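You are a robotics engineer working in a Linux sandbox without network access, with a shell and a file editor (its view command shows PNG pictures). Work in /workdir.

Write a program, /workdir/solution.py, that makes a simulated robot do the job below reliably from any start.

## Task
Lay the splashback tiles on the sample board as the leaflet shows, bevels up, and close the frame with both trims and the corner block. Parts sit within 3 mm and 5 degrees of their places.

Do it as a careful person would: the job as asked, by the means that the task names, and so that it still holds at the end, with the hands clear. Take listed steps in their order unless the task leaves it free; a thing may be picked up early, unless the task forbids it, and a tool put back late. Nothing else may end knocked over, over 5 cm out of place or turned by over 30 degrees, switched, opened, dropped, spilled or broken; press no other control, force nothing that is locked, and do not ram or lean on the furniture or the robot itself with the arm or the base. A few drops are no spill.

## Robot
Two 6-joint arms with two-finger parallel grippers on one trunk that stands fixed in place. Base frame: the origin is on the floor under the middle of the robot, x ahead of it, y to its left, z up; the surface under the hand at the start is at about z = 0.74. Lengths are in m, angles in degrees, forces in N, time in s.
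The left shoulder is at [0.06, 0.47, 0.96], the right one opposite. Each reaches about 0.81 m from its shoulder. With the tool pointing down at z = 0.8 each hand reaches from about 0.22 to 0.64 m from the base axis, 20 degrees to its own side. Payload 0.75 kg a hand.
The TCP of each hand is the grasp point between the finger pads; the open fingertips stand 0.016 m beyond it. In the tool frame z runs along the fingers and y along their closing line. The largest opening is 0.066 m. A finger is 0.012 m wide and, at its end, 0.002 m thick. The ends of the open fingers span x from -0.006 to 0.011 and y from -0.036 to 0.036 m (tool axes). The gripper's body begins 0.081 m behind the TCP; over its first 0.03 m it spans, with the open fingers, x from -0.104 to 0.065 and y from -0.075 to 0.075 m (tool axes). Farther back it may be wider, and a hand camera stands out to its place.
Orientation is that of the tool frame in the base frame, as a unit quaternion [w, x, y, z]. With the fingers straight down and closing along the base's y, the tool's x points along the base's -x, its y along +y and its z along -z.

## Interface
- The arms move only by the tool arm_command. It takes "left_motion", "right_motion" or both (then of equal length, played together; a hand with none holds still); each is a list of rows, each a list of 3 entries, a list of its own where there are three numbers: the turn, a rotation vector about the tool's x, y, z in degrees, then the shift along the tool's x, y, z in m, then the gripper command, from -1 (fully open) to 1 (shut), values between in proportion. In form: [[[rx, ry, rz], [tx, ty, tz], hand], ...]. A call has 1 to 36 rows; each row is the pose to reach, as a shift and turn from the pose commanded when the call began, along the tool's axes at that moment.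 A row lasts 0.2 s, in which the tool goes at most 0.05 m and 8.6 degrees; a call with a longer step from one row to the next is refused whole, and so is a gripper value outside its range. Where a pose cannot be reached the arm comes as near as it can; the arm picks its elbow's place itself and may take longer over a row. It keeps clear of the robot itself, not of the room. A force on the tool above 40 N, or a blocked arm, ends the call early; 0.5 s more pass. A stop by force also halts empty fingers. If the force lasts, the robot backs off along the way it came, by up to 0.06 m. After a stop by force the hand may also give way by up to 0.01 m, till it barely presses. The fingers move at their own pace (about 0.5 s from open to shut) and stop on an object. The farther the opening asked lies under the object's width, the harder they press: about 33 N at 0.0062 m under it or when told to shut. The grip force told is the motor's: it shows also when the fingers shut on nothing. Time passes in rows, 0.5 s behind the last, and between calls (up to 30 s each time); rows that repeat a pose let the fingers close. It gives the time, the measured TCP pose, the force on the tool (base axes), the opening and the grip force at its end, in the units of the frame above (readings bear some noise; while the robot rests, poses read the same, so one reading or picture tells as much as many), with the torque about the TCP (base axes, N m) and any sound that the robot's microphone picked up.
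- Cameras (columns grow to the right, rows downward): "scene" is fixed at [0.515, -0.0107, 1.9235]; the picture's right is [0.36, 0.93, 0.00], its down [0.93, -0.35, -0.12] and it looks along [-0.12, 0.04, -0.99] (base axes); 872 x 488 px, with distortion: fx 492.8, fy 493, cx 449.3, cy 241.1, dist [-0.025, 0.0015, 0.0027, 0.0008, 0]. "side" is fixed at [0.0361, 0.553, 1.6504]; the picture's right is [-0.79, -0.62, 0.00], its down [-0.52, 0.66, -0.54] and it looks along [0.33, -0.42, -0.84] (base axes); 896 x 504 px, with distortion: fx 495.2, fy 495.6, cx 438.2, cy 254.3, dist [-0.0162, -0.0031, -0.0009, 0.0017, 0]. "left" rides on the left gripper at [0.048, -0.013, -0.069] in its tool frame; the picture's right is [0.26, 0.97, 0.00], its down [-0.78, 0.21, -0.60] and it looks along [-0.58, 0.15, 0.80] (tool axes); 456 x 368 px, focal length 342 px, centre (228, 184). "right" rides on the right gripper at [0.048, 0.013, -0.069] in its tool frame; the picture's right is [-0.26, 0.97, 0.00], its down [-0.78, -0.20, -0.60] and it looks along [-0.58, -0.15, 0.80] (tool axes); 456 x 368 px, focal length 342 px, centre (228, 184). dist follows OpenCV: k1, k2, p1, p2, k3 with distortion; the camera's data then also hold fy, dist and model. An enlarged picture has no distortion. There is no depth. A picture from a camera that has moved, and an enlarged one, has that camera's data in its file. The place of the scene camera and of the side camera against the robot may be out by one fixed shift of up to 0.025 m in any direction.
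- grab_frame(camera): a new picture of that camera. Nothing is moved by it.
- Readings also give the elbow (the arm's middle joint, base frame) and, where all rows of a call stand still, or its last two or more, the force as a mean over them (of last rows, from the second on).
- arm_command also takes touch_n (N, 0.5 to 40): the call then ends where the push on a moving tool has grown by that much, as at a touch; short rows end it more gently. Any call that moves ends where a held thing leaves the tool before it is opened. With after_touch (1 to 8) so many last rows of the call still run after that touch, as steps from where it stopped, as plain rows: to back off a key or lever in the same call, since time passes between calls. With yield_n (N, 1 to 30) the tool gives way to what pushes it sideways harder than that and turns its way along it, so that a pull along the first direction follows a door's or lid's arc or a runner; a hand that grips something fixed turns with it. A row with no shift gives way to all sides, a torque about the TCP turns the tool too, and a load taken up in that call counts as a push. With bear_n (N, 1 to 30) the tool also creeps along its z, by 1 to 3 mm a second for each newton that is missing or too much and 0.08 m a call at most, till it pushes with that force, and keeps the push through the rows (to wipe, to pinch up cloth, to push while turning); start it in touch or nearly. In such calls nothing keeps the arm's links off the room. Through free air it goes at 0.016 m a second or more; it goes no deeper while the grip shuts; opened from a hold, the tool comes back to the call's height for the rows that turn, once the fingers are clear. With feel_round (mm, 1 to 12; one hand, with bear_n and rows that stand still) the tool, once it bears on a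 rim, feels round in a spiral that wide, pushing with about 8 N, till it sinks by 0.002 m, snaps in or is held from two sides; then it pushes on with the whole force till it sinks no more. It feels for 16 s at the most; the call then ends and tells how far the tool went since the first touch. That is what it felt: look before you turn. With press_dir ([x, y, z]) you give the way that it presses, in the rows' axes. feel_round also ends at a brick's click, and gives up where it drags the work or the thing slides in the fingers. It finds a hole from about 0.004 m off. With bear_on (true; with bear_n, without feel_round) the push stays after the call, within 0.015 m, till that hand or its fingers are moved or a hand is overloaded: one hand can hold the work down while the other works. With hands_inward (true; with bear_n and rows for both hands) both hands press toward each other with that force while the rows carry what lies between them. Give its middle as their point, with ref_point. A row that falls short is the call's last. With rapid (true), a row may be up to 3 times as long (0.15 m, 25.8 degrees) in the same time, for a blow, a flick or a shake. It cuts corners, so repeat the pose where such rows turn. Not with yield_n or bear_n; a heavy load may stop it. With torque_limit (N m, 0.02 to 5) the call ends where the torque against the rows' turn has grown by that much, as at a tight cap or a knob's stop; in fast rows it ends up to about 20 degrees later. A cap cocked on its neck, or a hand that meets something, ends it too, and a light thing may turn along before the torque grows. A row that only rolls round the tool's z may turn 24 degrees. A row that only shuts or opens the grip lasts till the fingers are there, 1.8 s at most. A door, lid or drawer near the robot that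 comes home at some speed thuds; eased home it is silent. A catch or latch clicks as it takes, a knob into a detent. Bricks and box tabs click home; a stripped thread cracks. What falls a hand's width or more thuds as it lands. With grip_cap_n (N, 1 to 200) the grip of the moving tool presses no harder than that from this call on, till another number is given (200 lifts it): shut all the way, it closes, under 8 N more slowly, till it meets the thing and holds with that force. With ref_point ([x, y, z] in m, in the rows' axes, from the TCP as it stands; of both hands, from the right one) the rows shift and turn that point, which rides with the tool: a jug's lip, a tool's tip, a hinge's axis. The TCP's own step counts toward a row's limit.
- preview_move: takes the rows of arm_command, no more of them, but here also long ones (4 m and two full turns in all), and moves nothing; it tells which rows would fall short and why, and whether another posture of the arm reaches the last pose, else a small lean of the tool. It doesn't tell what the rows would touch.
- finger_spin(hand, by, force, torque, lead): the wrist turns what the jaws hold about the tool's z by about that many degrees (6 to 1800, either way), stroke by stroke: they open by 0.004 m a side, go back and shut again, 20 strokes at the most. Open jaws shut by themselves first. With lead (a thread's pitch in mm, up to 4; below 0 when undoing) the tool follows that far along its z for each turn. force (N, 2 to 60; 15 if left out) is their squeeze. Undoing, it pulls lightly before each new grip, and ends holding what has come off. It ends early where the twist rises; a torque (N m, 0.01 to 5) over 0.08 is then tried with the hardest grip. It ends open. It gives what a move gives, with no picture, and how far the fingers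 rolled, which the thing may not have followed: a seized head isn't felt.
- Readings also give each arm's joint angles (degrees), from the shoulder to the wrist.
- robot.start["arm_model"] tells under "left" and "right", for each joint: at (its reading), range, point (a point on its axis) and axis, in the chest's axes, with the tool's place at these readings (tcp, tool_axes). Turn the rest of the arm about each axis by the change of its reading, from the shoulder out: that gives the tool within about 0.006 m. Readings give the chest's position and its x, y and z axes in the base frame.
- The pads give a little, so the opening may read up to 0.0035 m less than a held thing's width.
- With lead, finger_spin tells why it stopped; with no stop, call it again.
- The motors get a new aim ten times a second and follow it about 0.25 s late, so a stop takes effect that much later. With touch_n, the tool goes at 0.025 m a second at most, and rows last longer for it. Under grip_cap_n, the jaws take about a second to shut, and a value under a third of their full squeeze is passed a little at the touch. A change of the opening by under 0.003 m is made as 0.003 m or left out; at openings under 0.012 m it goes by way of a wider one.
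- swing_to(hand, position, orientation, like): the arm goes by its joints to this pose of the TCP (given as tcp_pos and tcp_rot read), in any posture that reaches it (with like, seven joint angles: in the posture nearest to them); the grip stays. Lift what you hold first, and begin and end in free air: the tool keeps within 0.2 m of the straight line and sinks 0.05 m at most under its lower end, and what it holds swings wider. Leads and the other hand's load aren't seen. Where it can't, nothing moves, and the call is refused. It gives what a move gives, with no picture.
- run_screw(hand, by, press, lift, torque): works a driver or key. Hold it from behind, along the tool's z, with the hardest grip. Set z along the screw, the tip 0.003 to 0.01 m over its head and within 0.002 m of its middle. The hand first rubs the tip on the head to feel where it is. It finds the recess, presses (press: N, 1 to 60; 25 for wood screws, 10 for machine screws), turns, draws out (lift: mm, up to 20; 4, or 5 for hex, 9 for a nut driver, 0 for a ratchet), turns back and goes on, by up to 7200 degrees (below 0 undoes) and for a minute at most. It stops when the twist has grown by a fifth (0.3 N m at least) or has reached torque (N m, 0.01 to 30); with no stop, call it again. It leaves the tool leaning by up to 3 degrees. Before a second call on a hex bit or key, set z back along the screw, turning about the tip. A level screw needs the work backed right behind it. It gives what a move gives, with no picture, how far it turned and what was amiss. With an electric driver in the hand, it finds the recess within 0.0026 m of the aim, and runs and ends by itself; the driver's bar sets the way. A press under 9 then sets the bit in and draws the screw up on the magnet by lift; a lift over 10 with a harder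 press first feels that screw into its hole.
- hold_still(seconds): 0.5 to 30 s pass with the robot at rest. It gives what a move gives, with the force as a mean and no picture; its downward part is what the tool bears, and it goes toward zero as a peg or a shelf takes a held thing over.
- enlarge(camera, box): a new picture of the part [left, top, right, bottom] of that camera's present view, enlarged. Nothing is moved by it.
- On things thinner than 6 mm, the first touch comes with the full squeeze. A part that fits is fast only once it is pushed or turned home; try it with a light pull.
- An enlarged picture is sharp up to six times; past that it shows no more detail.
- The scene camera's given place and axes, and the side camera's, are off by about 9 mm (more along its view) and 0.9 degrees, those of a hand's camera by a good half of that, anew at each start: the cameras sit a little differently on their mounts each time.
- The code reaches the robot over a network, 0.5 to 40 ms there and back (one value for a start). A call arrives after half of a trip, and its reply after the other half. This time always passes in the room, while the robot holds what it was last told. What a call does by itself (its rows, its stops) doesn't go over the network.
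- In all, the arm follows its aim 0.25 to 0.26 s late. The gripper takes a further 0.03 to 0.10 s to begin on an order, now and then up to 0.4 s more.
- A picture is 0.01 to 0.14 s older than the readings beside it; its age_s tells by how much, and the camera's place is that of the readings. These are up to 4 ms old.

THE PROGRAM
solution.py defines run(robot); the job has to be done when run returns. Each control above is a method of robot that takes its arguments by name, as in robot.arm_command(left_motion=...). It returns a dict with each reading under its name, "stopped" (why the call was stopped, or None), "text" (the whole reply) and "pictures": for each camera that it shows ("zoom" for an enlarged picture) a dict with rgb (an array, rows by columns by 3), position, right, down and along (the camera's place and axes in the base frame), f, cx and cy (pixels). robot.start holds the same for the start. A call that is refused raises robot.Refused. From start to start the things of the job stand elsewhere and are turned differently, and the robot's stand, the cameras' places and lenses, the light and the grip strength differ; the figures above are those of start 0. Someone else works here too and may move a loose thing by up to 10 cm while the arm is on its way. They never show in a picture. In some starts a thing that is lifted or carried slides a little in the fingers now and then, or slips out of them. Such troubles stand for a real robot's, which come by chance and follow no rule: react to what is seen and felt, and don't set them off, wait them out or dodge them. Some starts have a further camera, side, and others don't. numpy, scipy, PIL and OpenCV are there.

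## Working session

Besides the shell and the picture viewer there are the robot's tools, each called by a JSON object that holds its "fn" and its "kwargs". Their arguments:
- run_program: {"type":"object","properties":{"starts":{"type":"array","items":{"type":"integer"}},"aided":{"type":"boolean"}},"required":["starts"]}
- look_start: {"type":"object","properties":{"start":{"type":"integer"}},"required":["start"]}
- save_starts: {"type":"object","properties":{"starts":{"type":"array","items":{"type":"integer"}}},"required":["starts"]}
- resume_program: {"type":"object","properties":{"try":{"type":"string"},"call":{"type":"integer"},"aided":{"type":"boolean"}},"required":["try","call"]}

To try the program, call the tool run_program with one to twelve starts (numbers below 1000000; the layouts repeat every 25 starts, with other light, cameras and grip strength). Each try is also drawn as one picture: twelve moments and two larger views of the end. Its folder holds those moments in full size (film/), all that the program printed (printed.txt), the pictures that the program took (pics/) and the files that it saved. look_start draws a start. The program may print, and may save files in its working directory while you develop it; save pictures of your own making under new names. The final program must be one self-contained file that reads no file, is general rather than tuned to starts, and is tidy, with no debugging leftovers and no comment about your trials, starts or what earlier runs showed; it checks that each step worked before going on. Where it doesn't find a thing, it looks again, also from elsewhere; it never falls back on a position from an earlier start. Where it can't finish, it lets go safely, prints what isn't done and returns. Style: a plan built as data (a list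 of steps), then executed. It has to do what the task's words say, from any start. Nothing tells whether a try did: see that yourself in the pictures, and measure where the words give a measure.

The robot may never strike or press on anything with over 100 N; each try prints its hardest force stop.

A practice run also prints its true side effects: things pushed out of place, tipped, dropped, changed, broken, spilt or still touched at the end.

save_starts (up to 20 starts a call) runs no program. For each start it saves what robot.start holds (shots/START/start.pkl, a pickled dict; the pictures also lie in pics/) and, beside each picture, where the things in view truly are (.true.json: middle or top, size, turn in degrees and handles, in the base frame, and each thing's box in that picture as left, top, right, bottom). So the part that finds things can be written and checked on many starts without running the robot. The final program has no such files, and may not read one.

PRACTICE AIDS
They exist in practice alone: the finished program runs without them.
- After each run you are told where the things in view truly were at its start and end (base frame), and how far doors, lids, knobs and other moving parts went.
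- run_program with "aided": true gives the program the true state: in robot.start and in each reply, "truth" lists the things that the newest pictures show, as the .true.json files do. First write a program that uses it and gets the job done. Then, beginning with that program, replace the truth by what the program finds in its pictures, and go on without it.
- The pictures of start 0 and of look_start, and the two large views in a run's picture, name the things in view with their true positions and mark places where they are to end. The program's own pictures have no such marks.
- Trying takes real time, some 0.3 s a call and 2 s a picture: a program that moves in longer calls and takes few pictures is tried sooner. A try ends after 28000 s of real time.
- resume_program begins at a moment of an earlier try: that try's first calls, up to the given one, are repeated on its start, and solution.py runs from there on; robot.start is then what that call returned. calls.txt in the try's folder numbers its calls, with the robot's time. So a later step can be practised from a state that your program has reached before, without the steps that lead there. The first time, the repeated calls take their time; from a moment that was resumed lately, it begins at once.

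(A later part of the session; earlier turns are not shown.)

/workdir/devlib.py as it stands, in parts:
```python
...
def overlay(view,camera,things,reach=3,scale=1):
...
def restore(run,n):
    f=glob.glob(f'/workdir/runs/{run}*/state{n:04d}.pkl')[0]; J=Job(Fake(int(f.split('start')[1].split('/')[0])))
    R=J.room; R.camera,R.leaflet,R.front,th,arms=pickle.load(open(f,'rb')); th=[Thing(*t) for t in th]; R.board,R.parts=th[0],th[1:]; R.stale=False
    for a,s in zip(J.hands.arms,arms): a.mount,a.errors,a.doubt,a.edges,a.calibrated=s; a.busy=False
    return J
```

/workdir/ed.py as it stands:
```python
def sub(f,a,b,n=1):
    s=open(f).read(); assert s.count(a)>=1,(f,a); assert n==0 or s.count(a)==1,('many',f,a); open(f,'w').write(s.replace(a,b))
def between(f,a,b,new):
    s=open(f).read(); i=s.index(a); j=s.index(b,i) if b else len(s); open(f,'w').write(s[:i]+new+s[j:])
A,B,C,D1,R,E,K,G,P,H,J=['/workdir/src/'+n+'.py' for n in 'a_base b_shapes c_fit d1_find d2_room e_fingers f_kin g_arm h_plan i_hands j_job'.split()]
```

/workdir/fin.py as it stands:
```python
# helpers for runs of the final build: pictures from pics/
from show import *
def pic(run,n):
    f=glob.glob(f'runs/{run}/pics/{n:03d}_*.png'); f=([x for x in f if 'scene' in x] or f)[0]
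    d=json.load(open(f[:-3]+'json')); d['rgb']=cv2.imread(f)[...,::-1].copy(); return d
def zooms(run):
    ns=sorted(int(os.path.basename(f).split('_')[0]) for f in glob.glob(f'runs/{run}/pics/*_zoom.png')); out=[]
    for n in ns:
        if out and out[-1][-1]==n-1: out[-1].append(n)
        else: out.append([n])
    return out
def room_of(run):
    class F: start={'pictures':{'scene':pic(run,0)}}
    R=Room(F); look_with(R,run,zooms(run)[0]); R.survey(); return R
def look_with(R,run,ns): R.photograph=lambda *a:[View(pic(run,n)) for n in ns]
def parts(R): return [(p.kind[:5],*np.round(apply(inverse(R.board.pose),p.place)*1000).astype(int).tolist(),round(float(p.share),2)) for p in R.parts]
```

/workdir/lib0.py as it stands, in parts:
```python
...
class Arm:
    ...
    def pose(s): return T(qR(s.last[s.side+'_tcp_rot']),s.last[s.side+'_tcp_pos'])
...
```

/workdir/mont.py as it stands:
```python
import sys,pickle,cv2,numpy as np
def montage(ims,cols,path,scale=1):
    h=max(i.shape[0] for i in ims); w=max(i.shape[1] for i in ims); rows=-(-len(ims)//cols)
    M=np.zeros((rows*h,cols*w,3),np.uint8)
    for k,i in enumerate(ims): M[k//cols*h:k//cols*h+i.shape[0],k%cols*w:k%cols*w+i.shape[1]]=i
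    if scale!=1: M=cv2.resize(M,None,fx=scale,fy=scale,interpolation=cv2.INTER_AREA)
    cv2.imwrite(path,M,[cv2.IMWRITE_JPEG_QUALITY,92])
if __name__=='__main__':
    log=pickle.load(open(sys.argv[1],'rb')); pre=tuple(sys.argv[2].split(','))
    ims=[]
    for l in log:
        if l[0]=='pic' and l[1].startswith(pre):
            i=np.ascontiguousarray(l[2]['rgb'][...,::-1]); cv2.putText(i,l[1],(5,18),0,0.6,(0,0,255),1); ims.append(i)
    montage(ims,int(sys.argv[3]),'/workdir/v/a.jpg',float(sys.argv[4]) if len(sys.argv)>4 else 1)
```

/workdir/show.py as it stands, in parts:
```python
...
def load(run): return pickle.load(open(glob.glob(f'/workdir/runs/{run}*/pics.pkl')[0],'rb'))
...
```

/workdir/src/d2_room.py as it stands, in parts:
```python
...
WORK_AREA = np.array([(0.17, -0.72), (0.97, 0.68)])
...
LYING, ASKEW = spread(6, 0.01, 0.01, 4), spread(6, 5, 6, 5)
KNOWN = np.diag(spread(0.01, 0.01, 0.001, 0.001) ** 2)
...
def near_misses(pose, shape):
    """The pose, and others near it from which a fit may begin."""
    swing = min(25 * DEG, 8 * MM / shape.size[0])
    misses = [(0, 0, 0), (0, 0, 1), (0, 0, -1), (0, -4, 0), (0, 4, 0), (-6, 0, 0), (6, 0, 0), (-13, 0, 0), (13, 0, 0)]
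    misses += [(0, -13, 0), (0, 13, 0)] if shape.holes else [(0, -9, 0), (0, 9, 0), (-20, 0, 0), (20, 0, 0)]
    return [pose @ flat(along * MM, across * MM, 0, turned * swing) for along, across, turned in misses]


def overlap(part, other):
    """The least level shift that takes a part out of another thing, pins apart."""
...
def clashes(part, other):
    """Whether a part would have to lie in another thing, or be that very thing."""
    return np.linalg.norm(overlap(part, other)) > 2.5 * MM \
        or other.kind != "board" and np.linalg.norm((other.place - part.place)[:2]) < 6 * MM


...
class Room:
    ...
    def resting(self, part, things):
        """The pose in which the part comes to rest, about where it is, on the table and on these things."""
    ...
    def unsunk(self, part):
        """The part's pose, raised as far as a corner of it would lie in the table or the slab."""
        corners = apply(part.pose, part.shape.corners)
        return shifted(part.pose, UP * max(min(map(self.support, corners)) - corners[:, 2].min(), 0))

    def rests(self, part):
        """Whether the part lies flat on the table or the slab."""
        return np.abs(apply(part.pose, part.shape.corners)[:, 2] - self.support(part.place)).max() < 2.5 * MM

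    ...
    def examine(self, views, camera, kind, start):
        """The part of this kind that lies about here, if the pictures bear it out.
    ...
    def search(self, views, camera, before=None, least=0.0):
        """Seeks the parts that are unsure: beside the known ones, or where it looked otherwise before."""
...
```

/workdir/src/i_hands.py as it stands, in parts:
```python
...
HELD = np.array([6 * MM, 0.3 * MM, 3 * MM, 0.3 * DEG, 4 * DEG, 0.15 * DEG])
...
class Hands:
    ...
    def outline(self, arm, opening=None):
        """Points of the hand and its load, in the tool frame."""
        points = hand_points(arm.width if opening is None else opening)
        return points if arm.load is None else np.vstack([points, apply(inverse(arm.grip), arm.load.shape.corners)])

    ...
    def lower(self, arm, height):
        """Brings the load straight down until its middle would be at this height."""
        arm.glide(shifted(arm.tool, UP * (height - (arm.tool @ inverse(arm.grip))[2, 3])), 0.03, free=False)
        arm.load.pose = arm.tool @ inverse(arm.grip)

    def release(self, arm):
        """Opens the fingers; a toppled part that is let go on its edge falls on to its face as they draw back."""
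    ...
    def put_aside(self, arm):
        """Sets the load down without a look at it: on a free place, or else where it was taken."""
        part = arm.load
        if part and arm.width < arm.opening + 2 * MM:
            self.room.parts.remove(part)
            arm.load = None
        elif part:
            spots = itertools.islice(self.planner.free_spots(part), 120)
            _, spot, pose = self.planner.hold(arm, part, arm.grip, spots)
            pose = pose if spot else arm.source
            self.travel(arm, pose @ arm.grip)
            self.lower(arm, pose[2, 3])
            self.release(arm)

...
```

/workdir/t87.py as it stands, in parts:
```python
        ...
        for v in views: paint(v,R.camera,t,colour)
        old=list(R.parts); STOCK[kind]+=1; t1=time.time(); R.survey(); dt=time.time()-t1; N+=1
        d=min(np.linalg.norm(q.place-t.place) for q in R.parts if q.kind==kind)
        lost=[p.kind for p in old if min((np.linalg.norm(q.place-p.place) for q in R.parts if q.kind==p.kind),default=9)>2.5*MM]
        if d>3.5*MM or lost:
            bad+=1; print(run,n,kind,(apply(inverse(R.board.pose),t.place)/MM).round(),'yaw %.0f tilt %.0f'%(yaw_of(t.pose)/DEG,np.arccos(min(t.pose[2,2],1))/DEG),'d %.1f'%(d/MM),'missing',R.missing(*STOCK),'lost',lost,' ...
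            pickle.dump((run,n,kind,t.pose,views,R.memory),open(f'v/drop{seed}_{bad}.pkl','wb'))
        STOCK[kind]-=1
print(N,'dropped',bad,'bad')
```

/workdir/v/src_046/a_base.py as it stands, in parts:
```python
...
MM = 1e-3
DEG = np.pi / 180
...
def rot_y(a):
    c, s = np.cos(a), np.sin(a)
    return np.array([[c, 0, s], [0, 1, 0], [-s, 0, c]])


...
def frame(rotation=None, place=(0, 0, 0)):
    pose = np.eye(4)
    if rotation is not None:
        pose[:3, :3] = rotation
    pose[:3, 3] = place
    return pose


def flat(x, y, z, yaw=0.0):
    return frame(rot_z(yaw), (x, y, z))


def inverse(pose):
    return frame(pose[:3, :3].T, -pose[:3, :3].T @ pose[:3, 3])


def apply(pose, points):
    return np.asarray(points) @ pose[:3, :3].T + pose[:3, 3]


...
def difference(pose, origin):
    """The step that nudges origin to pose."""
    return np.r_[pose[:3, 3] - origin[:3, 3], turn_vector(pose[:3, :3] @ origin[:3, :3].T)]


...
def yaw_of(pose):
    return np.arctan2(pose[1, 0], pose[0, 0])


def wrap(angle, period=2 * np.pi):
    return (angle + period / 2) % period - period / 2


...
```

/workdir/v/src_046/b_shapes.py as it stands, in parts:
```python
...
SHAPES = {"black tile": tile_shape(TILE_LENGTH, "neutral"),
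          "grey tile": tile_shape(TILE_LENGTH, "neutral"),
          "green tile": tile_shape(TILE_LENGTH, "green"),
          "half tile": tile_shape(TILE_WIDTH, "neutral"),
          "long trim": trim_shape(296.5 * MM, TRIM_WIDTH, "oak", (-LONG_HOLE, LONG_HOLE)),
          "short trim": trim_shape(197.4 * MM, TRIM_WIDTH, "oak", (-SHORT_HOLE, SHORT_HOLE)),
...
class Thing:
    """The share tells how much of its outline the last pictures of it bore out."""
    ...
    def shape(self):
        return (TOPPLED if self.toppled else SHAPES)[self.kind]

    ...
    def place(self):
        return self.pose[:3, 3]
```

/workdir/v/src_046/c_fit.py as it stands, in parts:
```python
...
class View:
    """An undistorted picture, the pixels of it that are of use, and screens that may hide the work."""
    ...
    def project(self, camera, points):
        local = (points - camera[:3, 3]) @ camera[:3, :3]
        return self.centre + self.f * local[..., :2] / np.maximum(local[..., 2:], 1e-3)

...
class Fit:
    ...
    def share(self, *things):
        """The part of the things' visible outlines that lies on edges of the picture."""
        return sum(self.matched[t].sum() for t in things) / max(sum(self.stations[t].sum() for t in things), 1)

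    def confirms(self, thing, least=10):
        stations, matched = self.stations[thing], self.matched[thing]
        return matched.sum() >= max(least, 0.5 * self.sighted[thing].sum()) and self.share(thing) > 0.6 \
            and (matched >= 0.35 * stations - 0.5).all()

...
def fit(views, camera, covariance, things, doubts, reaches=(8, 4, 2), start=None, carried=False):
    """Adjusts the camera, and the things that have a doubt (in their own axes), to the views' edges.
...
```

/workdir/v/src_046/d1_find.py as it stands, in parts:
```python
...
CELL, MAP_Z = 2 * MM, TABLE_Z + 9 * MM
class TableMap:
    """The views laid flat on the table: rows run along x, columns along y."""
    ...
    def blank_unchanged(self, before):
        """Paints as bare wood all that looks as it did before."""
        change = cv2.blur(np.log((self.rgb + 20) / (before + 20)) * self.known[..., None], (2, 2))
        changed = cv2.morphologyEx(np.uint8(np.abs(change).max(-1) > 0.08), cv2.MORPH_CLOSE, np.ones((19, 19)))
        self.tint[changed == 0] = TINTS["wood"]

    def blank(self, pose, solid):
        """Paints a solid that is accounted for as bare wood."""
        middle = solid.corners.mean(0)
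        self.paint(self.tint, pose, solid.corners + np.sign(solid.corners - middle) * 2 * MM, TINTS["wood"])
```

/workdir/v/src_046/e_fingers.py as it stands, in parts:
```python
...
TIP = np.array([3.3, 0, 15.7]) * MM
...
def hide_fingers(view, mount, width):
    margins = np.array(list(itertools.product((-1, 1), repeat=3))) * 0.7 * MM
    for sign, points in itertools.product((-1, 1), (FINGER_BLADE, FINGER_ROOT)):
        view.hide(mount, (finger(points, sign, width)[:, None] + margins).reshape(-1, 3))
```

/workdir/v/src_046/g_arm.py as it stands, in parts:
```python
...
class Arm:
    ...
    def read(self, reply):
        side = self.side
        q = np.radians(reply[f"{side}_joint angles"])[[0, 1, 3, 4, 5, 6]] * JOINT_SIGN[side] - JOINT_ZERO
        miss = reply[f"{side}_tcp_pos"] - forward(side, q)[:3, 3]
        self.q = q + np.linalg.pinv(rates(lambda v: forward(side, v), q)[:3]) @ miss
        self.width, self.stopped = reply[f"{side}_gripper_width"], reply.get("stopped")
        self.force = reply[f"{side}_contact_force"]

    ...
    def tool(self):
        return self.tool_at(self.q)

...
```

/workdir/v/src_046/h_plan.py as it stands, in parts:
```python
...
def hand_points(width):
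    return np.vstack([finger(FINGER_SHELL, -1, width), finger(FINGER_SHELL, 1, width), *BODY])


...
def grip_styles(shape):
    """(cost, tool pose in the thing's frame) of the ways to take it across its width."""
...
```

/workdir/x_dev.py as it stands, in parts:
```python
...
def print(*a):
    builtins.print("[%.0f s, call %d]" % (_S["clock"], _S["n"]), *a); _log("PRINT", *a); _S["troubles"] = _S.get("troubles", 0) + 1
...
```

```bash
cd /workdir; cat devlib.py | head -60; cat > t89.py <<'EOF'
from fin import *
J=restore('047_start223',400); arm=J.hands.arms[0]; print(arm.side)
v=View(pic('046_start223',431)); hide_fingers(v,arm.mount,0.0482)
cam=v.given; tool=cam@inverse(arm.mount)
sh=SHAPES['black tile']
for k,(c,g) in enumerate(grip_styles(sh)):
    if k%3: continue
    t=Thing('black tile',tool@inverse(g))
    f=fit([v],cam,KNOWN,[t],{t:HELD},(14,8,4,2,2))
    G=inverse(t.pose)@tool
    print(k,'%.2f'%f.share(t),f.matched[t],'tip in tile',(apply(G,TIP)/MM).round(1),'tilt',np.degrees(np.arccos(-G[2,2])).round(1),'low',(apply(G,hand_points(0.0482))[:,2].min()/MM).round(1), 'planned tilt',np.degrees(np.arccos(-g[2,2])).round(0))
print('tool tilt',np.degrees(np.arccos(-tool[2,2])))
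EOF
python3 t89.py
```

```text
import glob,pickle,json,os
for _f in sorted(glob.glob('/workdir/src/*.py')): exec(compile(open(_f).read(),_f,'exec'))
np.set_printoptions(precision=2,suppress=True,linewidth=170)
from mont import montage
def overlay(view,camera,things,reach=3,scale=1):
    im=np.ascontiguousarray(view.rgb[...,::-1]).astype(np.uint8)
    im[view.clear==0]=im[view.clear==0]//2+np.uint8([60,0,60])
    im=cv2.resize(im,None,fx=scale,fy=scale,interpolation=cv2.INTER_CUBIC)
    e=find_edges(view,camera,things,reach)
    if len(e.owner)==0: return im
    poses=np.array([t.pose for t in things]); P=np.einsum('nij,nj->ni',poses[e.owner,:3,:3],e.local)+poses[e.owner,:3,3]
    px=view.project(camera,P); miss=((px-e.pixel)*e.normal).sum(1)
    for p,m,w in zip(px,miss,e.weight):
        c=(0,255,0) if (w>0.15 and abs(m)<1.2) else (0,0,255)
        cv2.circle(im,tuple(np.int32(np.round(((p+0.5)*scale-0.5)*16)).tolist()),14,c,-1,cv2.LINE_AA,4)
    return im
def truth(s):
    th={}
    for f in glob.glob(f'/workdir/shots/{s%25}/pics/*.true.json'):
        for t in json.load(open(f))['things']: th[(t['name'],tuple(t['centre']))]=t
    return list(th.values())
class Fake:
    class Refused(Exception): pass
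    def __init__(s,n): s.start=pickle.load(open(f'/workdir/shots/{n%25}/start.pkl','rb'))
def restore(run,n):
    f=glob.glob(f'/workdir/runs/{run}*/state{n:04d}.pkl')[0]; J=Job(Fake(int(f.split('start')[1].split('/')[0])))
    R=J.room; R.camera,R.leaflet,R.front,th,arms=pickle.load(open(f,'rb')); th=[Thing(*t) for t in th]; R.board,R.parts=th[0],th[1:]; R.stale=False
    for a,s in zip(J.hands.arms,arms): a.mount,a.errors,a.doubt,a.edges,a.calibrated=s; a.busy=False
    return JTraceback (most recent call last):
  File "/workdir/t89.py", line 2, in <module>
    J=restore('047_start223',400); arm=J.hands.arms[0]; print(arm.side)
  File "/workdir/devlib.py", line 26, in restore
    f=glob.glob(f'/workdir/runs/{run}*/state{n:04d}.pkl')[0]; J=Job(Fake(int(f.split('start')[1].split('/')[0])))
      ~~~~~~~~~~~~~~~~~~~~~~~~~~~~~~~~~~~~~~~~~~~~~~~~~~~^^^
IndexError: list index out of range
```

```bash
cd /workdir; n=$(ls runs/047_start223/state0[45]*.pkl | head -1 | sed 's/.*state0*//; s/.pkl//'); echo $n; sed -i "s/,400)/,$n)/" t89.py; python3 t89.py
```

```text
407
left
0 0.41 [21.  0.] tip in tile [ 0.2 -0.1 -3.9] tilt 0.7 low -3.9 planned tilt 0.0
3 0.06 [3. 0.] tip in tile [ 0.  -0.   2.6] tilt 12.0 low 1.5 planned tilt 12.0
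6 0.02 [1. 0.] tip in tile [0.  0.  3.9] tilt 21.8 low 1.9 planned tilt 22.0
9 0.02 [1. 0.] tip in tile [0. 0. 5.] tilt 29.6 low 2.3 planned tilt 30.0
12 0.02 [1. 0.] tip in tile [0.  0.  5.1] tilt 36.9 low 1.9 planned tilt 37.0
15 0.05 [1. 1.] tip in tile [0.  0.  6.5] tilt 42.4 low 2.9 planned tilt 43.0
18 0.06 [3. 0.] tip in tile [-0.   0.   2.9] tilt 11.6 low 1.8 planned tilt 12.0
21 0.06 [3. 0.] tip in tile [ 0.  -0.   3.4] tilt 22.1 low 1.3 planned tilt 22.0
24 0.04 [2. 0.] tip in tile [-0.   0.   4.7] tilt 29.8 low 1.9 planned tilt 30.0
27 0.02 [1. 0.] tip in tile [-0.   0.   5.9] tilt 34.3 low 2.8 planned tilt 35.0
tool tilt 1.380536316579639
```

```bash
cd /workdir; cat >> t89.py <<'EOF'
res=[]
g=grip_styles(sh)[0][1]
for sl,up,tl in itertools.product((-12,-6,0,6,12),(0,3,6,9),(-20,-10,0,10,20)):
    t=Thing('black tile',tool@inverse(g)@flat(sl*MM,0,up*MM)@frame(rot_y(tl*DEG)))
    f=fit([v],cam,KNOWN,[t],{t:HELD},(14,8,4,2,2)); G=inverse(t.pose)@tool
    res.append((f.matched[t].sum(),round(f.share(t),2),f.matched[t],(apply(G,TIP)/MM).round(1),np.degrees(np.arccos(-G[2,2])).round(1),t))
res.sort(key=lambda r:-r[0])
for r in res[:60:5]: print(r[1:5])
cv2.imwrite('v/a.jpg',overlay(v,cam,[res[0][-1]],3,2))
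EOF
python3 t89.py | tail -12
```

```text
(np.float64(0.41), array([22.,  0.]), array([-5.9, -0. , -4. ]), np.float64(0.7))
(np.float64(0.41), array([21.,  0.]), array([ 0.2, -0.1, -3.9]), np.float64(0.7))
(np.float64(0.41), array([21.,  0.]), array([-0.2,  0.1, -4.2]), np.float64(0.7))
(np.float64(0.33), array([20.,  0.]), array([-11.8,  -0.1,  -3.9]), np.float64(0.6))
(np.float64(0.4), array([19.,  0.]), array([ 6.1, -0. , -4. ]), np.float64(0.7))
(np.float64(0.39), array([17.,  0.]), array([12.2, -0.1, -3.9]), np.float64(0.7))
(np.float64(0.4), array([17.,  0.]), array([11.8,  0.1, -4.2]), np.float64(0.8))
(np.float64(0.1), array([4., 0.]), array([10.6,  0. , -8.8]), np.float64(9.7))
(np.float64(0.07), array([4., 0.]), array([-6.2, -0. , -0.5]), np.float64(9.7))
(np.float64(0.06), array([3., 0.]), array([12.1,  0. , -0.7]), np.float64(9.3))
(np.float64(0.06), array([3., 0.]), array([0.5, 0. , 1.6]), np.float64(20.0))
(np.float64(0.05), array([3., 0.]), array([-6.2, -0. ,  0.4]), np.float64(10.0))
```

View /workdir/v/a.jpg

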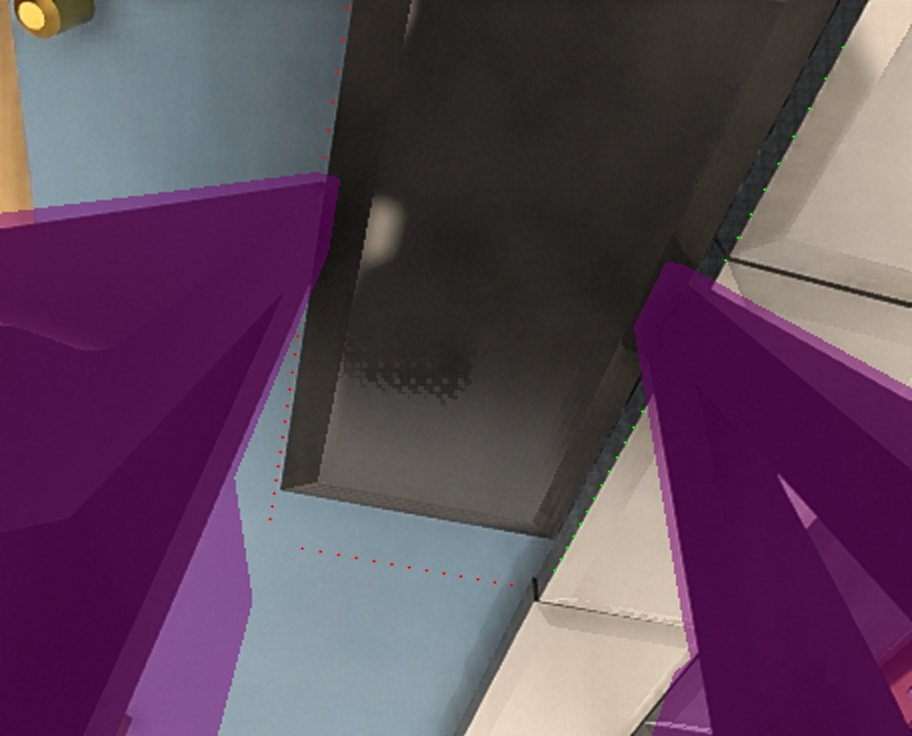

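```bash
cd /workdir; python3 - <<'EOF'
from ed import *
sub(H,"""            self.lower(arm, pose[2, 3])
            self.release(arm)""","""            self.lower(arm, 2 * pose[2, 3] - apply(pose @ arm.grip, self.outline(arm))[:, 2].min())
            self.release(arm)""")
s=open('t87.py').read()
s=s.replace("old=list(R.parts);","mem=R.memory.copy(); old=list(R.parts);").replace("views,R.memory),open","views,mem),open")
s=s.replace("if d>3.5*MM or lost:","lost=[k for k in lost if k!='half tile']; far+=3.5*MM<d<10*MM\n        if d>10*MM or lost:").replace("N=bad=0","N=bad=far=0").replace("bad,'bad')","bad,'bad',far,'off')")
open('t87.py','w').write(s)
EOF
grep -n "cat\|def " ed.py; rm -rf v/drops v/drop*_*.pkl; (python3 t87.py 1 500 > v/d1.txt & python3 t87.py 2 500 > v/d2.txt; wait); cat v/d1.txt v/d2.txt
```

```text
1:def sub(f,a,b,n=1):
3:def between(f,a,b,new):
034_start127 513 black tile [-133.  -32.   23.] yaw 107 tilt 2 d 23.7 missing 1 lost [] t 10
034_start127 846 half tile [ -29. -141.   23.] yaw 48 tilt 5 d 124.6 missing 1 lost [] t 6
033_start112 795 half tile [-166.  -20.   23.] yaw 129 tilt 5 d 14.7 missing 1 lost [] t 9
036_start186 664 black tile [  -1. -285.   24.] yaw 94 tilt 9 d 46.1 missing 0 lost [] t 13
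035_start135 232 grey tile [-171. -319.   20.] yaw 90 tilt 19 d 419.2 missing 1 lost [] t 13
032_start113 438 half tile [  -5. -127.   24.] yaw 88 tilt 7 d 124.8 missing 1 lost [] t 8
032_start113 438 grey tile [ -14. -249.   23.] yaw 89 tilt 6 d 79.8 missing 1 lost [] t 21
032_start117 476 black tile [ -44. -143.   21.] yaw 90 tilt 0 d 22.5 missing 1 lost [] t 11
032_start117 186 black tile [-139.   12.   25.] yaw 92 tilt 0 d 50.0 missing 0 lost [] t 19
033_start129 805 grey tile [-20. -20.  24.] yaw 60 tilt 4 d 95.8 missing 1 lost [] t 10
030_start118 401 black tile [-151.   29.   21.] yaw 85 tilt 15 d 97.3 missing 1 lost [] t 16
035_start162 759 green tile [ -86. -245.   21.] yaw 85 tilt 0 d 103.9 missing 1 lost [] t 10
036_start189 639 half tile [-154.  -15.   23.] yaw 87 tilt 6 d 24.3 missing 1 lost [] t 17
033_start129 915 black tile [  -3. -182.   24.] yaw 47 tilt 5 d 42.0 missing 1 lost [] t 12
033_start129 915 black tile [-83. -65.  21.] yaw 120 tilt 0 d 44.6 missing 1 lost [] t 8
035_start156 1042 black tile [-42. -43.  23.] yaw 77 tilt 2 d 22.5 missing 0 lost [] t 9
035_start156 872 grey tile [-35. -69.  23.] yaw 135 tilt 3 d 49.8 missing 1 lost [] t 12
036_start199 569 grey tile [ -73. -203.   21.] yaw 93 tilt 0 d 11.2 missing 0 lost [] t 6
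036_start195 1020 half tile [-83.  -6.  24.] yaw 90 tilt 7 d 23.5 missing 1 lost [] t 10
033_start106 1252 black tile [-24. -99.  23.] yaw 63 tilt 3 d 50.7 missing 1 lost [] t 11
035_start153 995 grey tile [-176.  -85.   21.] yaw 87 tilt 0 d 16.2 missing 1 lost [] t 17
69 dropped 21 bad 6 off
030_start119 401 grey tile [-19. -24.  25.] yaw 90 tilt 0 d 94.1 missing 1 lost [] t 11
030_start119 401 black tile [-44. -87.  21.] yaw 90 tilt 0 d 43.7 missing 1 lost [] t 10
035_start153 995 half tile [-64. -25.  23.] yaw 80 tilt 4 d 14.6 missing 1 lost [] t 6
030_start118 401 green tile [-123. -241.   16.] yaw 82 tilt 11 d 450.6 missing 1 lost [] t 16
033_start123 678 black tile [ -31. -220.   23.] yaw 58 tilt 3 d 29.9 missing 1 lost [] t 12
036_start192 492 grey tile [-213. -211.   17.] yaw 116 tilt 20 d 140.4 missing 1 lost [] t 17
036_start186 664 black tile [-172. -114.   21.] yaw 94 tilt 0 d 82.1 missing 0 lost [] t 21
036_start186 687 grey tile [ -20. -116.   23.] yaw 90 tilt 5 d 57.6 missing 1 lost [] t 15
033_start123 500 black tile [-176. -287.   20.] yaw 90 tilt 9 d 67.0 missing 1 lost [] t 19
035_start156 1042 grey tile [-22. -98.  23.] yaw 87 tilt 5 d 53.1 missing 0 lost [] t 10
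035_start156 1042 half tile [-193. -257.   24.] yaw 86 tilt 7 d 28.9 missing 1 lost [] t 5
036_start179 822 half tile [  -7. -209.   24.] yaw 91 tilt 7 d 92.0 missing 1 lost [] t 10
036_start179 272 black tile [-133.  -39.   19.] yaw 108 tilt 8 d 108.5 missing 1 lost [] t 15
034_start135 605 black tile [ -15. -281.   24.] yaw 87 tilt 3 d 36.5 missing 1 lost [] t 16
033_start123 718 green tile [-188. -100.   21.] yaw 110 tilt 0 d 1.6 missing 1 lost ['grey tile'] t 24
030_start114 224 black tile [-218. -110.   11.] yaw 67 tilt 16 d 197.0 missing 0 lost [] t 17
035_start153 938 black tile [-205. -174.   16.] yaw 95 tilt 20 d 110.0 missing 1 lost [] t 26
63 dropped 17 bad 7 off
```

```bash
cd /workdir; mkdir -p v/drops; mv v/drop[12]_*.pkl v/drops/; du -sh v/drops; cat > t88.py <<'EOF'
from show import *
import sys
ims=[]
for f in sorted(glob.glob('v/drops/*.pkl')):
    run,n,kind,pose,views,memory=pickle.load(open(f,'rb')); R=restore(run,n).room; t=Thing(kind,pose)
    r=R.examine(views,R.camera,kind,flat(*pose[:2,3],R.ceiling,yaw_of(pose)))
    T=TableMap(views,R.camera,*WORK_AREA); T.blank_unchanged(memory); sh=t.shape
    for solid in R.board.shape.solids[1:3]: T.blank(R.board.pose, solid)
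    s,x,y,yaw=T.search(sh.solids[0].tint,sh.size,np.arange(0,sh.period,min(10*DEG,8*MM/sh.size[0])),1)[0]
    eye=R.camera[:3,3]; top=pose[2,3]+0.009; p=np.array([x,y,MAP_Z]); p+=(eye-p)*(top-MAP_Z)/(eye[2]-MAP_Z)
    others=[o for o in R.things if np.linalg.norm(o.place-t.place)<0.25 or o is R.board]
    u=replace(t); fo=fit(views,R.camera,KNOWN,others+[u],{u:ASKEW},(2,)); bare=fit(views,R.camera,KNOWN,others,{},(2,))
    print(f[12:-4],kind[:5],'from truth:',r and '%.1f %.2f'%(np.linalg.norm(r.place-t.place)/MM,r.share),'| prop %.2f'%s,(apply(inverse(pose),p)[:2]/MM).round(),round(wrap(yaw-yaw_of(pose),sh.period)/DEG),'| at truth',fo.matched[u],fo.stations[u],fo.sighted[u],'cov',sum((bare.matched[o]-fo.matched[o]).sum() for o in others[1:]))
    v=max(views,key=lambda v:-np.linalg.norm(v.project(R.camera,t.place)-np.array(v.clear.shape[::-1])/2)); c=v.project(R.camera,t.place)
    im=cv2.getRectSubPix(np.uint8(np.clip(v.rgb[...,::-1],0,255)),(180,180),tuple(map(float,c))); cv2.putText(im,f[12:-4],(2,12),0,0.45,(0,0,255),1); ims.append(im)
ims+=[ims[0]*0]*2
cv2.imwrite('v/a.jpg',np.vstack([np.hstack(ims[k:k+8]) for k in range(0,40,8)]))
EOF
python3 t88.py
```

```text
2.2G	v/drops
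1_1 black from truth: 0.9 0.95 | prop 0.57 [ 1. -7.] 41 | at truth [94. 28.] [96. 28.] [102.  47.] cov 9.0
1_10 grey  from truth: 0.8 0.98 | prop 0.58 [-24.   3.] 5 | at truth [80. 39.] [82. 39.] [82. 39.] cov 14.0
1_11 black from truth: None | prop 0.71 [-2.  2.] 3 | at truth [232. 104.] [232. 104.] [232. 104.] cov 2.0
1_12 green from truth: None | prop 0.98 [ 0. -0.] -2 | at truth [68. 38.] [70. 39.] [70. 39.] cov 4.0
1_13 half  from truth: 6.0 0.94 | prop 0.73 [-9.  2.] -22 | at truth [70. 74.] [70. 74.] [72. 76.] cov 2.0
1_14 black from truth: 1.2 0.97 | prop 0.64 [-19.  11.] 32 | at truth [123.  66.] [124.  70.] [124.  70.] cov 11.0
1_15 black from truth: 1.0 1.00 | prop 0.70 [ 4. -6.] -4 | at truth [44. 26.] [44. 26.] [58. 26.] cov 10.0
1_16 black from truth: 0.8 0.98 | prop 0.74 [-11.   5.] -2 | at truth [64. 56.] [64. 59.] [81. 59.] cov 12.0
1_17 grey  from truth: 1.4 0.97 | prop 0.66 [8. 2.] -14 | at truth [59. 26.] [63. 26.] [63. 29.] cov 21.0
1_18 grey  from truth: None | prop 0.61 [1. 2.] 0 | at truth [116.  52.] [116.  52.] [116.  52.] cov 132.0
1_19 half  from truth: 0.2 1.00 | prop 0.55 [-21.   3.] 37 | at truth [32. 32.] [32. 32.] [33. 32.] cov 8.0
1_2 half  from truth: 0.7 1.00 | prop 0.73 [-4.  8.] -1 | at truth [84. 78.] [84. 80.] [88. 80.] cov 38.0
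1_20 black from truth: 9.8 0.94 | prop 0.72 [-8.  9.] 20 | at truth [82. 41.] [82. 41.] [90. 42.] cov 6.0
1_21 grey  from truth: 1.2 1.00 | prop 0.34 [-33.   2.] 85 | at truth [228.  86.] [228.  86.] [228.  95.] cov 12.0
1_3 half  from truth: 1.1 0.98 | prop 0.76 [-7.  5.] -1 | at truth [47. 49.] [48. 49.] [49. 50.] cov 29.0
1_4 black from truth: 2.7 0.99 | prop 0.36 [-3. 20.] -1 | at truth [195.  76.] [197.  76.] [201.  78.] cov 0.0
1_5 grey  from truth: None | prop 0.82 [2. 0.] -6 | at truth [72. 39.] [74. 39.] [74. 39.] cov -1.0
1_6 half  from truth: 1.0 1.00 | prop 0.47 [-0. 30.] 2 | at truth [104. 104.] [104. 104.] [104. 104.] cov 0.0
1_7 grey  from truth: 0.5 1.00 | prop 0.62 [ 1. 15.] 8 | at truth [222. 105.] [222. 105.] [255. 105.] cov -1.0
1_8 black from truth: 3.8 1.00 | prop 0.56 [-5.  9.] 3 | at truth [103.  39.] [103.  39.] [105.  39.] cov 14.0
1_9 black from truth: None | prop 0.63 [-2.  1.] 1 | at truth [168.  78.] [174.  80.] [174.  80.] cov 0.0
2_1 grey  from truth: 1.2 1.00 | prop 0.60 [-32.  15.] 3 | at truth [84. 39.] [84. 39.] [84. 39.] cov 0.0
2_10 grey  from truth: 0.1 0.97 | prop 0.74 [ 1. 10.] 11 | at truth [61. 29.] [64. 29.] [64. 30.] cov -10.0
2_11 half  from truth: None | prop 0.91 [3. 3.] 4 | at truth [30. 52.] [37. 52.] [52. 52.] cov 26.0
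2_12 half  from truth: 0.9 0.98 | prop 0.66 [2. 9.] 36 | at truth [48. 50.] [50. 50.] [50. 50.] cov 2.0
2_13 black from truth: None | prop 0.83 [-4. -0.] 3 | at truth [86. 41.] [90. 42.] [90. 42.] cov 0.0
2_14 black from truth: 1.3 0.98 | prop 0.67 [ 2. 13.] -3 | at truth [82. 39.] [84. 39.] [84. 39.] cov 0.0
2_15 green from truth: None | prop 0.93 [-1.  1.] 1 | at truth [222. 104.] [230. 104.] [230. 104.] cov 10.0
2_16 black from truth: None | prop 0.90 [-0. -0.] -2 | at truth [136.  78.] [138.  78.] [138.  78.] cov 0.0
2_17 black from truth: None | prop 0.85 [-2. -1.] -2 | at truth [119.  55.] [119.  58.] [120.  58.] cov 0.0
2_2 black from truth: 0.8 1.00 | prop 0.69 [-1. 12.] 12 | at truth [65. 43.] [65. 43.] [100.  45.] cov 10.0
2_3 half  from truth: 0.7 1.00 | prop 0.81 [-7. -0.] -5 | at truth [52. 52.] [52. 52.] [52. 52.] cov 3.0
2_4 green from truth: None | prop 0.95 [-1. -1.] 1 | at truth [73. 38.] [80. 39.] [80. 39.] cov 4.0
2_5 black from truth: None | prop 0.70 [-7.  5.] 16 | at truth [70. 41.] [71. 41.] [75. 45.] cov 15.0
2_6 grey  from truth: 3.1 0.87 | prop 0.85 [-2. -3.] -5 | at truth [181.  78.] [183.  78.] [183.  78.] cov -1.0
2_7 black from truth: None | prop 0.65 [2. 2.] -6 | at truth [228. 100.] [230. 100.] [232. 104.] cov 70.0
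2_8 grey  from truth: 0.4 1.00 | prop 0.78 [-8. 11.] 3 | at truth [126.  76.] [127.  78.] [132.  78.] cov 1.0
2_9 black from truth: 3.2 0.94 | prop 0.88 [-0.  1.] 3 | at truth [77. 47.] [78. 47.] [81. 47.] cov -14.0
```

View /workdir/v/a.jpg

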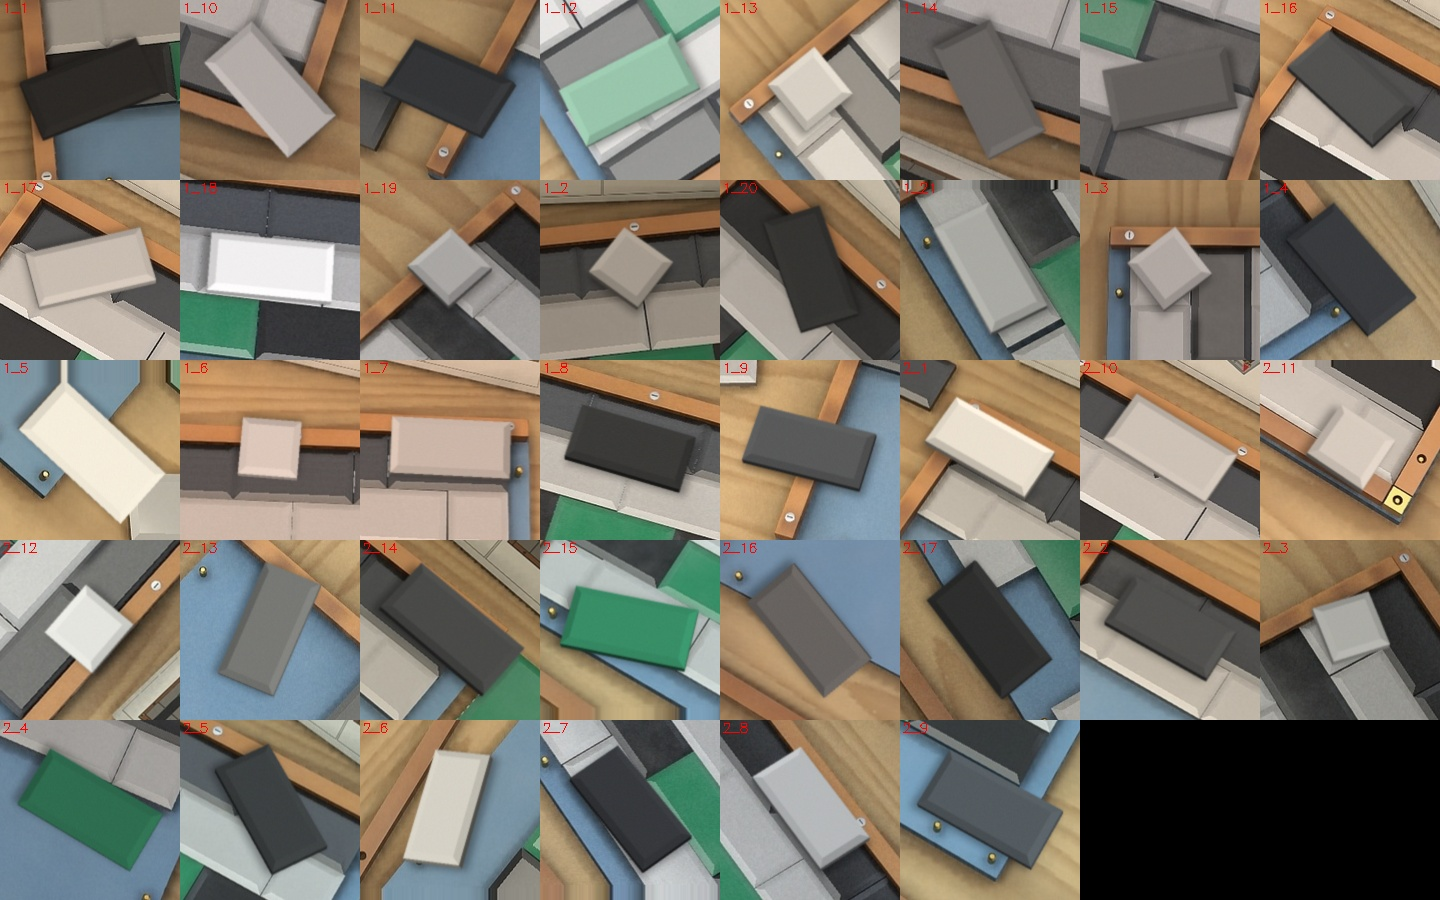

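```bash
cd /workdir; cat > t90.py <<'EOF'
from show import *
import sys
for name in sys.argv[1:]:
    run,n,kind,pose,views,memory=pickle.load(open(f'v/drops/drop{name}.pkl','rb')); R=restore(run,n).room; t=Thing(kind,pose); self=R; camera=R.camera
    start=flat(*pose[:2,3],R.ceiling,yaw_of(pose)); shape=t.shape
    others = [t for t in self.things if np.linalg.norm(t.place - start[:3, 3]) < 0.25 or t is self.board]
    below = [t for t in others if t.place[2] < start[2, 3] - 2 * MM or t is self.board]
    def rel(p): d=difference(p,pose); return (d/np.r_[[MM]*3,[DEG]*3]).round(1)
    print(name,kind,'tilt %.0f'%np.degrees(np.arccos(min(1,pose[2,2]))))
    for p in near_misses(start,shape)[:2]:
        part=Thing(kind,p); log=[]
        for reaches in ((6, 3), (3, 2)):
            part.pose = self.resting(part, below); log.append(rel(part.pose))
            doubt = LYING if self.rests(part) else ASKEW
            found = fit(views, camera, KNOWN, others + [part], {part: doubt}, reaches); log.append(rel(part.pose))
        afloat = np.abs(apply(part.pose - self.resting(part, below), part.shape.corners)[:, 2]).max()
        part.pose=self.unsunk(part)
        bare = fit(views, camera, KNOWN, others, {}, (2,))
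        print('  ',log[0],log[-1],'share %.2f'%found.share(part),found.confirms(part),'afloat %.1f'%(afloat/MM),'clash',[(o.kind,round(np.linalg.norm(overlap(part,o))/MM,1)) for o in others if clashes(part,o)],'cov',sum((bare.matched[t] - found.matched[t]).sum() for t in below[1:]),'of',found.matched[part].sum())
EOF
python3 t90.py 1_11 1_12 1_18 1_5 1_9 2_11 2_13 2_15 2_16 2_17 2_4 2_5 2_7 1_20 1_13 2_6 2_9 1_8
```

```text
1_11 black tile tilt 15
   [0. 0. 0. 0. 0. 0.] [-4.4 -6.4 14.7  2.9 -0.4  0.7] share 0.98 True afloat 16.2 clash [] cov 1.0 of 328.0
   [ 0.   0.   0.3  1.2 -0.   4.6] [ -3.1 -10.   11.3  -4.7  -3.4  -0.1] share 0.82 True afloat 11.2 clash [] cov -3.0 of 269.0
1_12 green tile tilt 0
   [0. 0. 0. 0. 0. 0.] [ 0.5  0.3  3.7  2.2  4.  -0.3] share 0.97 True afloat 7.1 clash [] cov 3.0 of 106.0
   [0.  0.  0.  0.  0.  4.6] [ 0.5  0.3  3.7  2.2  4.  -0.3] share 0.97 True afloat 7.0 clash [] cov 3.0 of 106.0
1_18 grey tile tilt 0
   [0. 0. 0. 0. 0. 0.] [ 0.7 -0.1 -1.6 -0.4 -0.4 -0. ] share 1.00 True afloat 2.1 clash [] cov 128.0 of 168.0
   [0.  0.  0.  0.  0.  4.6] [ 0.7 -0.1 -1.6 -0.4 -0.4 -0. ] share 1.00 True afloat 2.1 clash [] cov 128.0 of 168.0
1_5 grey tile tilt 19
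   [0. 0. 0. 0. 0. 0.] [ 0.7 -0.3 -2.6  0.7  0.4  0.3] share 0.97 True afloat 3.6 clash [('half tile', np.float64(5.3))] cov -1.0 of 110.0
   [ 0.   0.   0.2 -0.1  7.   6.2] [ 0.7 -0.3 -2.4  0.7  0.3  0.3] share 0.97 True afloat 3.4 clash [('half tile', np.float64(5.2))] cov -1.0 of 110.0
1_9 black tile tilt 0
   [0. 0. 0. 0. 0. 0.] [-1.8 -1.3  4.9  1.4  0.7  0.5] share 0.98 True afloat 6.5 clash [] cov 0.0 of 250.0
   [0.  0.  0.  0.  0.  4.6] [-1.8 -1.3  5.   1.4  0.4  0.5] share 0.98 True afloat 6.3 clash [] cov 0.0 of 249.0
2_11 half tile tilt 7
   [0. 0. 0. 0. 0. 0.] [-0.2  0.9 -1.8  6.2  0.5 -0.6] share 0.93 True afloat 4.9 clash [('half tile', np.float64(19.7))] cov 28.0 of 80.0
   [ 0.   0.   0.1  1.5 -0.1  9.3] [ 1.1 -0.3 -1.6 -4.5  1.3  1. ] share 1.00 True afloat 4.1 clash [('grey tile', np.float64(14.6))] cov 32.0 of 87.0
2_13 black tile tilt 8
   [0. 0. 0. 0. 0. 0.] [ 0.9 -1.9  6.9 -1.1  7.1  1. ] share 0.97 True afloat 9.3 clash [] cov -2.0 of 128.0
   [ 0.   0.  -0.  -0.  -0.3  4.6] [ 0.9 -1.9  7.  -1.2  7.1  1. ] share 0.97 True afloat 9.5 clash [] cov -2.0 of 128.0
2_15 green tile tilt 0
   [0. 0. 0. 0. 0. 0.] [-1.2 -1.3  4.3  0.7  0.6  0.3] share 0.98 True afloat 5.3 clash [] cov 18.0 of 326.0
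   [0.  0.  0.  0.  0.  4.6] [-1.2 -1.3  4.3  0.7  0.6  0.3] share 0.98 True afloat 5.2 clash [] cov 18.0 of 326.0
2_16 black tile tilt 16
   [0. 0. 0. 0. 0. 0.] [-1.6 -0.8  6.7  0.9  8.4  0.6] share 1.00 True afloat 12.2 clash [] cov 0.0 of 215.0
   [ 0.   0.  -0.  -1.4 -1.3  4.5] [-1.6 -0.8  6.8  1.   8.4  0.6] share 1.00 True afloat 12.2 clash [] cov 0.0 of 215.0
2_17 black tile tilt 20
   [0. 0. 0. 0. 0. 0.] [-1.6 -2.4  8.1  0.5  3.   0.1] share 0.98 True afloat 9.8 clash [] cov -1.0 of 172.0
   [ 0.   0.  -0.  -1.2  0.9  4.6] [-1.7 -2.6  8.7  0.4  3.2  0.1] share 0.98 True afloat 10.6 clash [] cov -1.0 of 172.0
2_4 green tile tilt 11
   [0. 0. 0. 0. 0. 0.] [-1.3 -0.7  5.6 -1.3 -4.5 -0.4] share 0.93 True afloat 8.5 clash [] cov 0.0 of 110.0
   [ 0.   0.  -4.1  1.  10.5  4.6] [-1.6 -0.6  5.6 -0.6 -1.8 -0.2] share 0.95 True afloat 7.3 clash [] cov 1.0 of 113.0
2_5 black tile tilt 3
   [0. 0. 0. 0. 0. 0.] [-1.9 -1.1  3.7  0.3 -3.3 -0.1] share 0.99 True afloat 6.7 clash [] cov 20.0 of 114.0
   [ 0.   0.  -0.1  0.4  0.2  4.7] [-2.4 -1.3  4.9 -0.2 -3.7  0. ] share 0.99 True afloat 7.9 clash [] cov 20.0 of 111.0
2_7 black tile tilt 0
   [0. 0. 0. 0. 0. 0.] [-1.7 -2.3  5.5  2.9 -4.9 -0.4] share 0.85 True afloat 9.9 clash [] cov 75.0 of 285.0
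   [ 0.   0.  -0.   0.   0.   4.6] [-1.5 -2.2  5.   2.7 -5.  -0.4] share 0.84 True afloat 9.3 clash [] cov 75.0 of 282.0
1_20 black tile tilt 3
   [0. 0. 0. 0. 0. 0.] [-0.8 -0.9  2.3  0.4 -5.2 -0.5] share 1.00 True afloat 6.6 clash [] cov 0.0 of 117.0
   [ 0.   0.  -0.1 -0.   0.1  4.7] [-0.8 -0.9  2.3  0.5 -5.2 -0.5] share 1.00 True afloat 6.6 clash [] cov 0.0 of 118.0
1_13 half tile tilt 6
   [0. 0. 0. 0. 0. 0.] [-0.1  0.  -2.4 -4.1  4.7  0.4] share 1.00 True afloat 6.2 clash [('board', np.float64(9.0))] cov 2.0 of 144.0
   [ 0.   0.  -0.   0.  -0.   9.3] [-0.1  0.  -2.4 -4.1  4.8  0.4] share 1.00 True afloat 6.2 clash [('board', np.float64(9.0))] cov 2.0 of 144.0
2_6 grey tile tilt 20
   [0. 0. 0. 0. 0. 0.] [ 1.2  0.1  3.9 -4.   7.6 -1.9] share 0.95 True afloat 7.7 clash [] cov 4.0 of 253.0
   [ 0.   0.   0.4 -3.  19.4  1.4] [ 1.2  0.   3.9 -4.   7.6 -1.9] share 0.96 True afloat 7.7 clash [] cov 4.0 of 254.0
2_9 black tile tilt 9
   [0. 0. 0. 0. 0. 0.] [-1.  -0.8  4.4  1.5 -7.7  1.2] share 0.96 True afloat 13.7 clash [] cov -15.0 of 114.0
   [ 0.   0.   0.2 -2.2  3.9  4. ] [-1.  -0.9  4.8  0.9 -8.9  1.3] share 0.97 True afloat 14.1 clash [] cov -15.0 of 121.0
1_8 black tile tilt 0
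   [0. 0. 0. 0. 0. 0.] [-1.5 -0.5  3.5  0.   0.2 -0. ] share 1.00 True afloat 3.6 clash [] cov 23.0 of 142.0
   [ 0.   0.  -0.  -0.  -0.   4.6] [-1.5 -0.5  3.5  0.   0.2 -0. ] share 1.00 True afloat 3.6 clash [] cov 23.0 of 142.0
```

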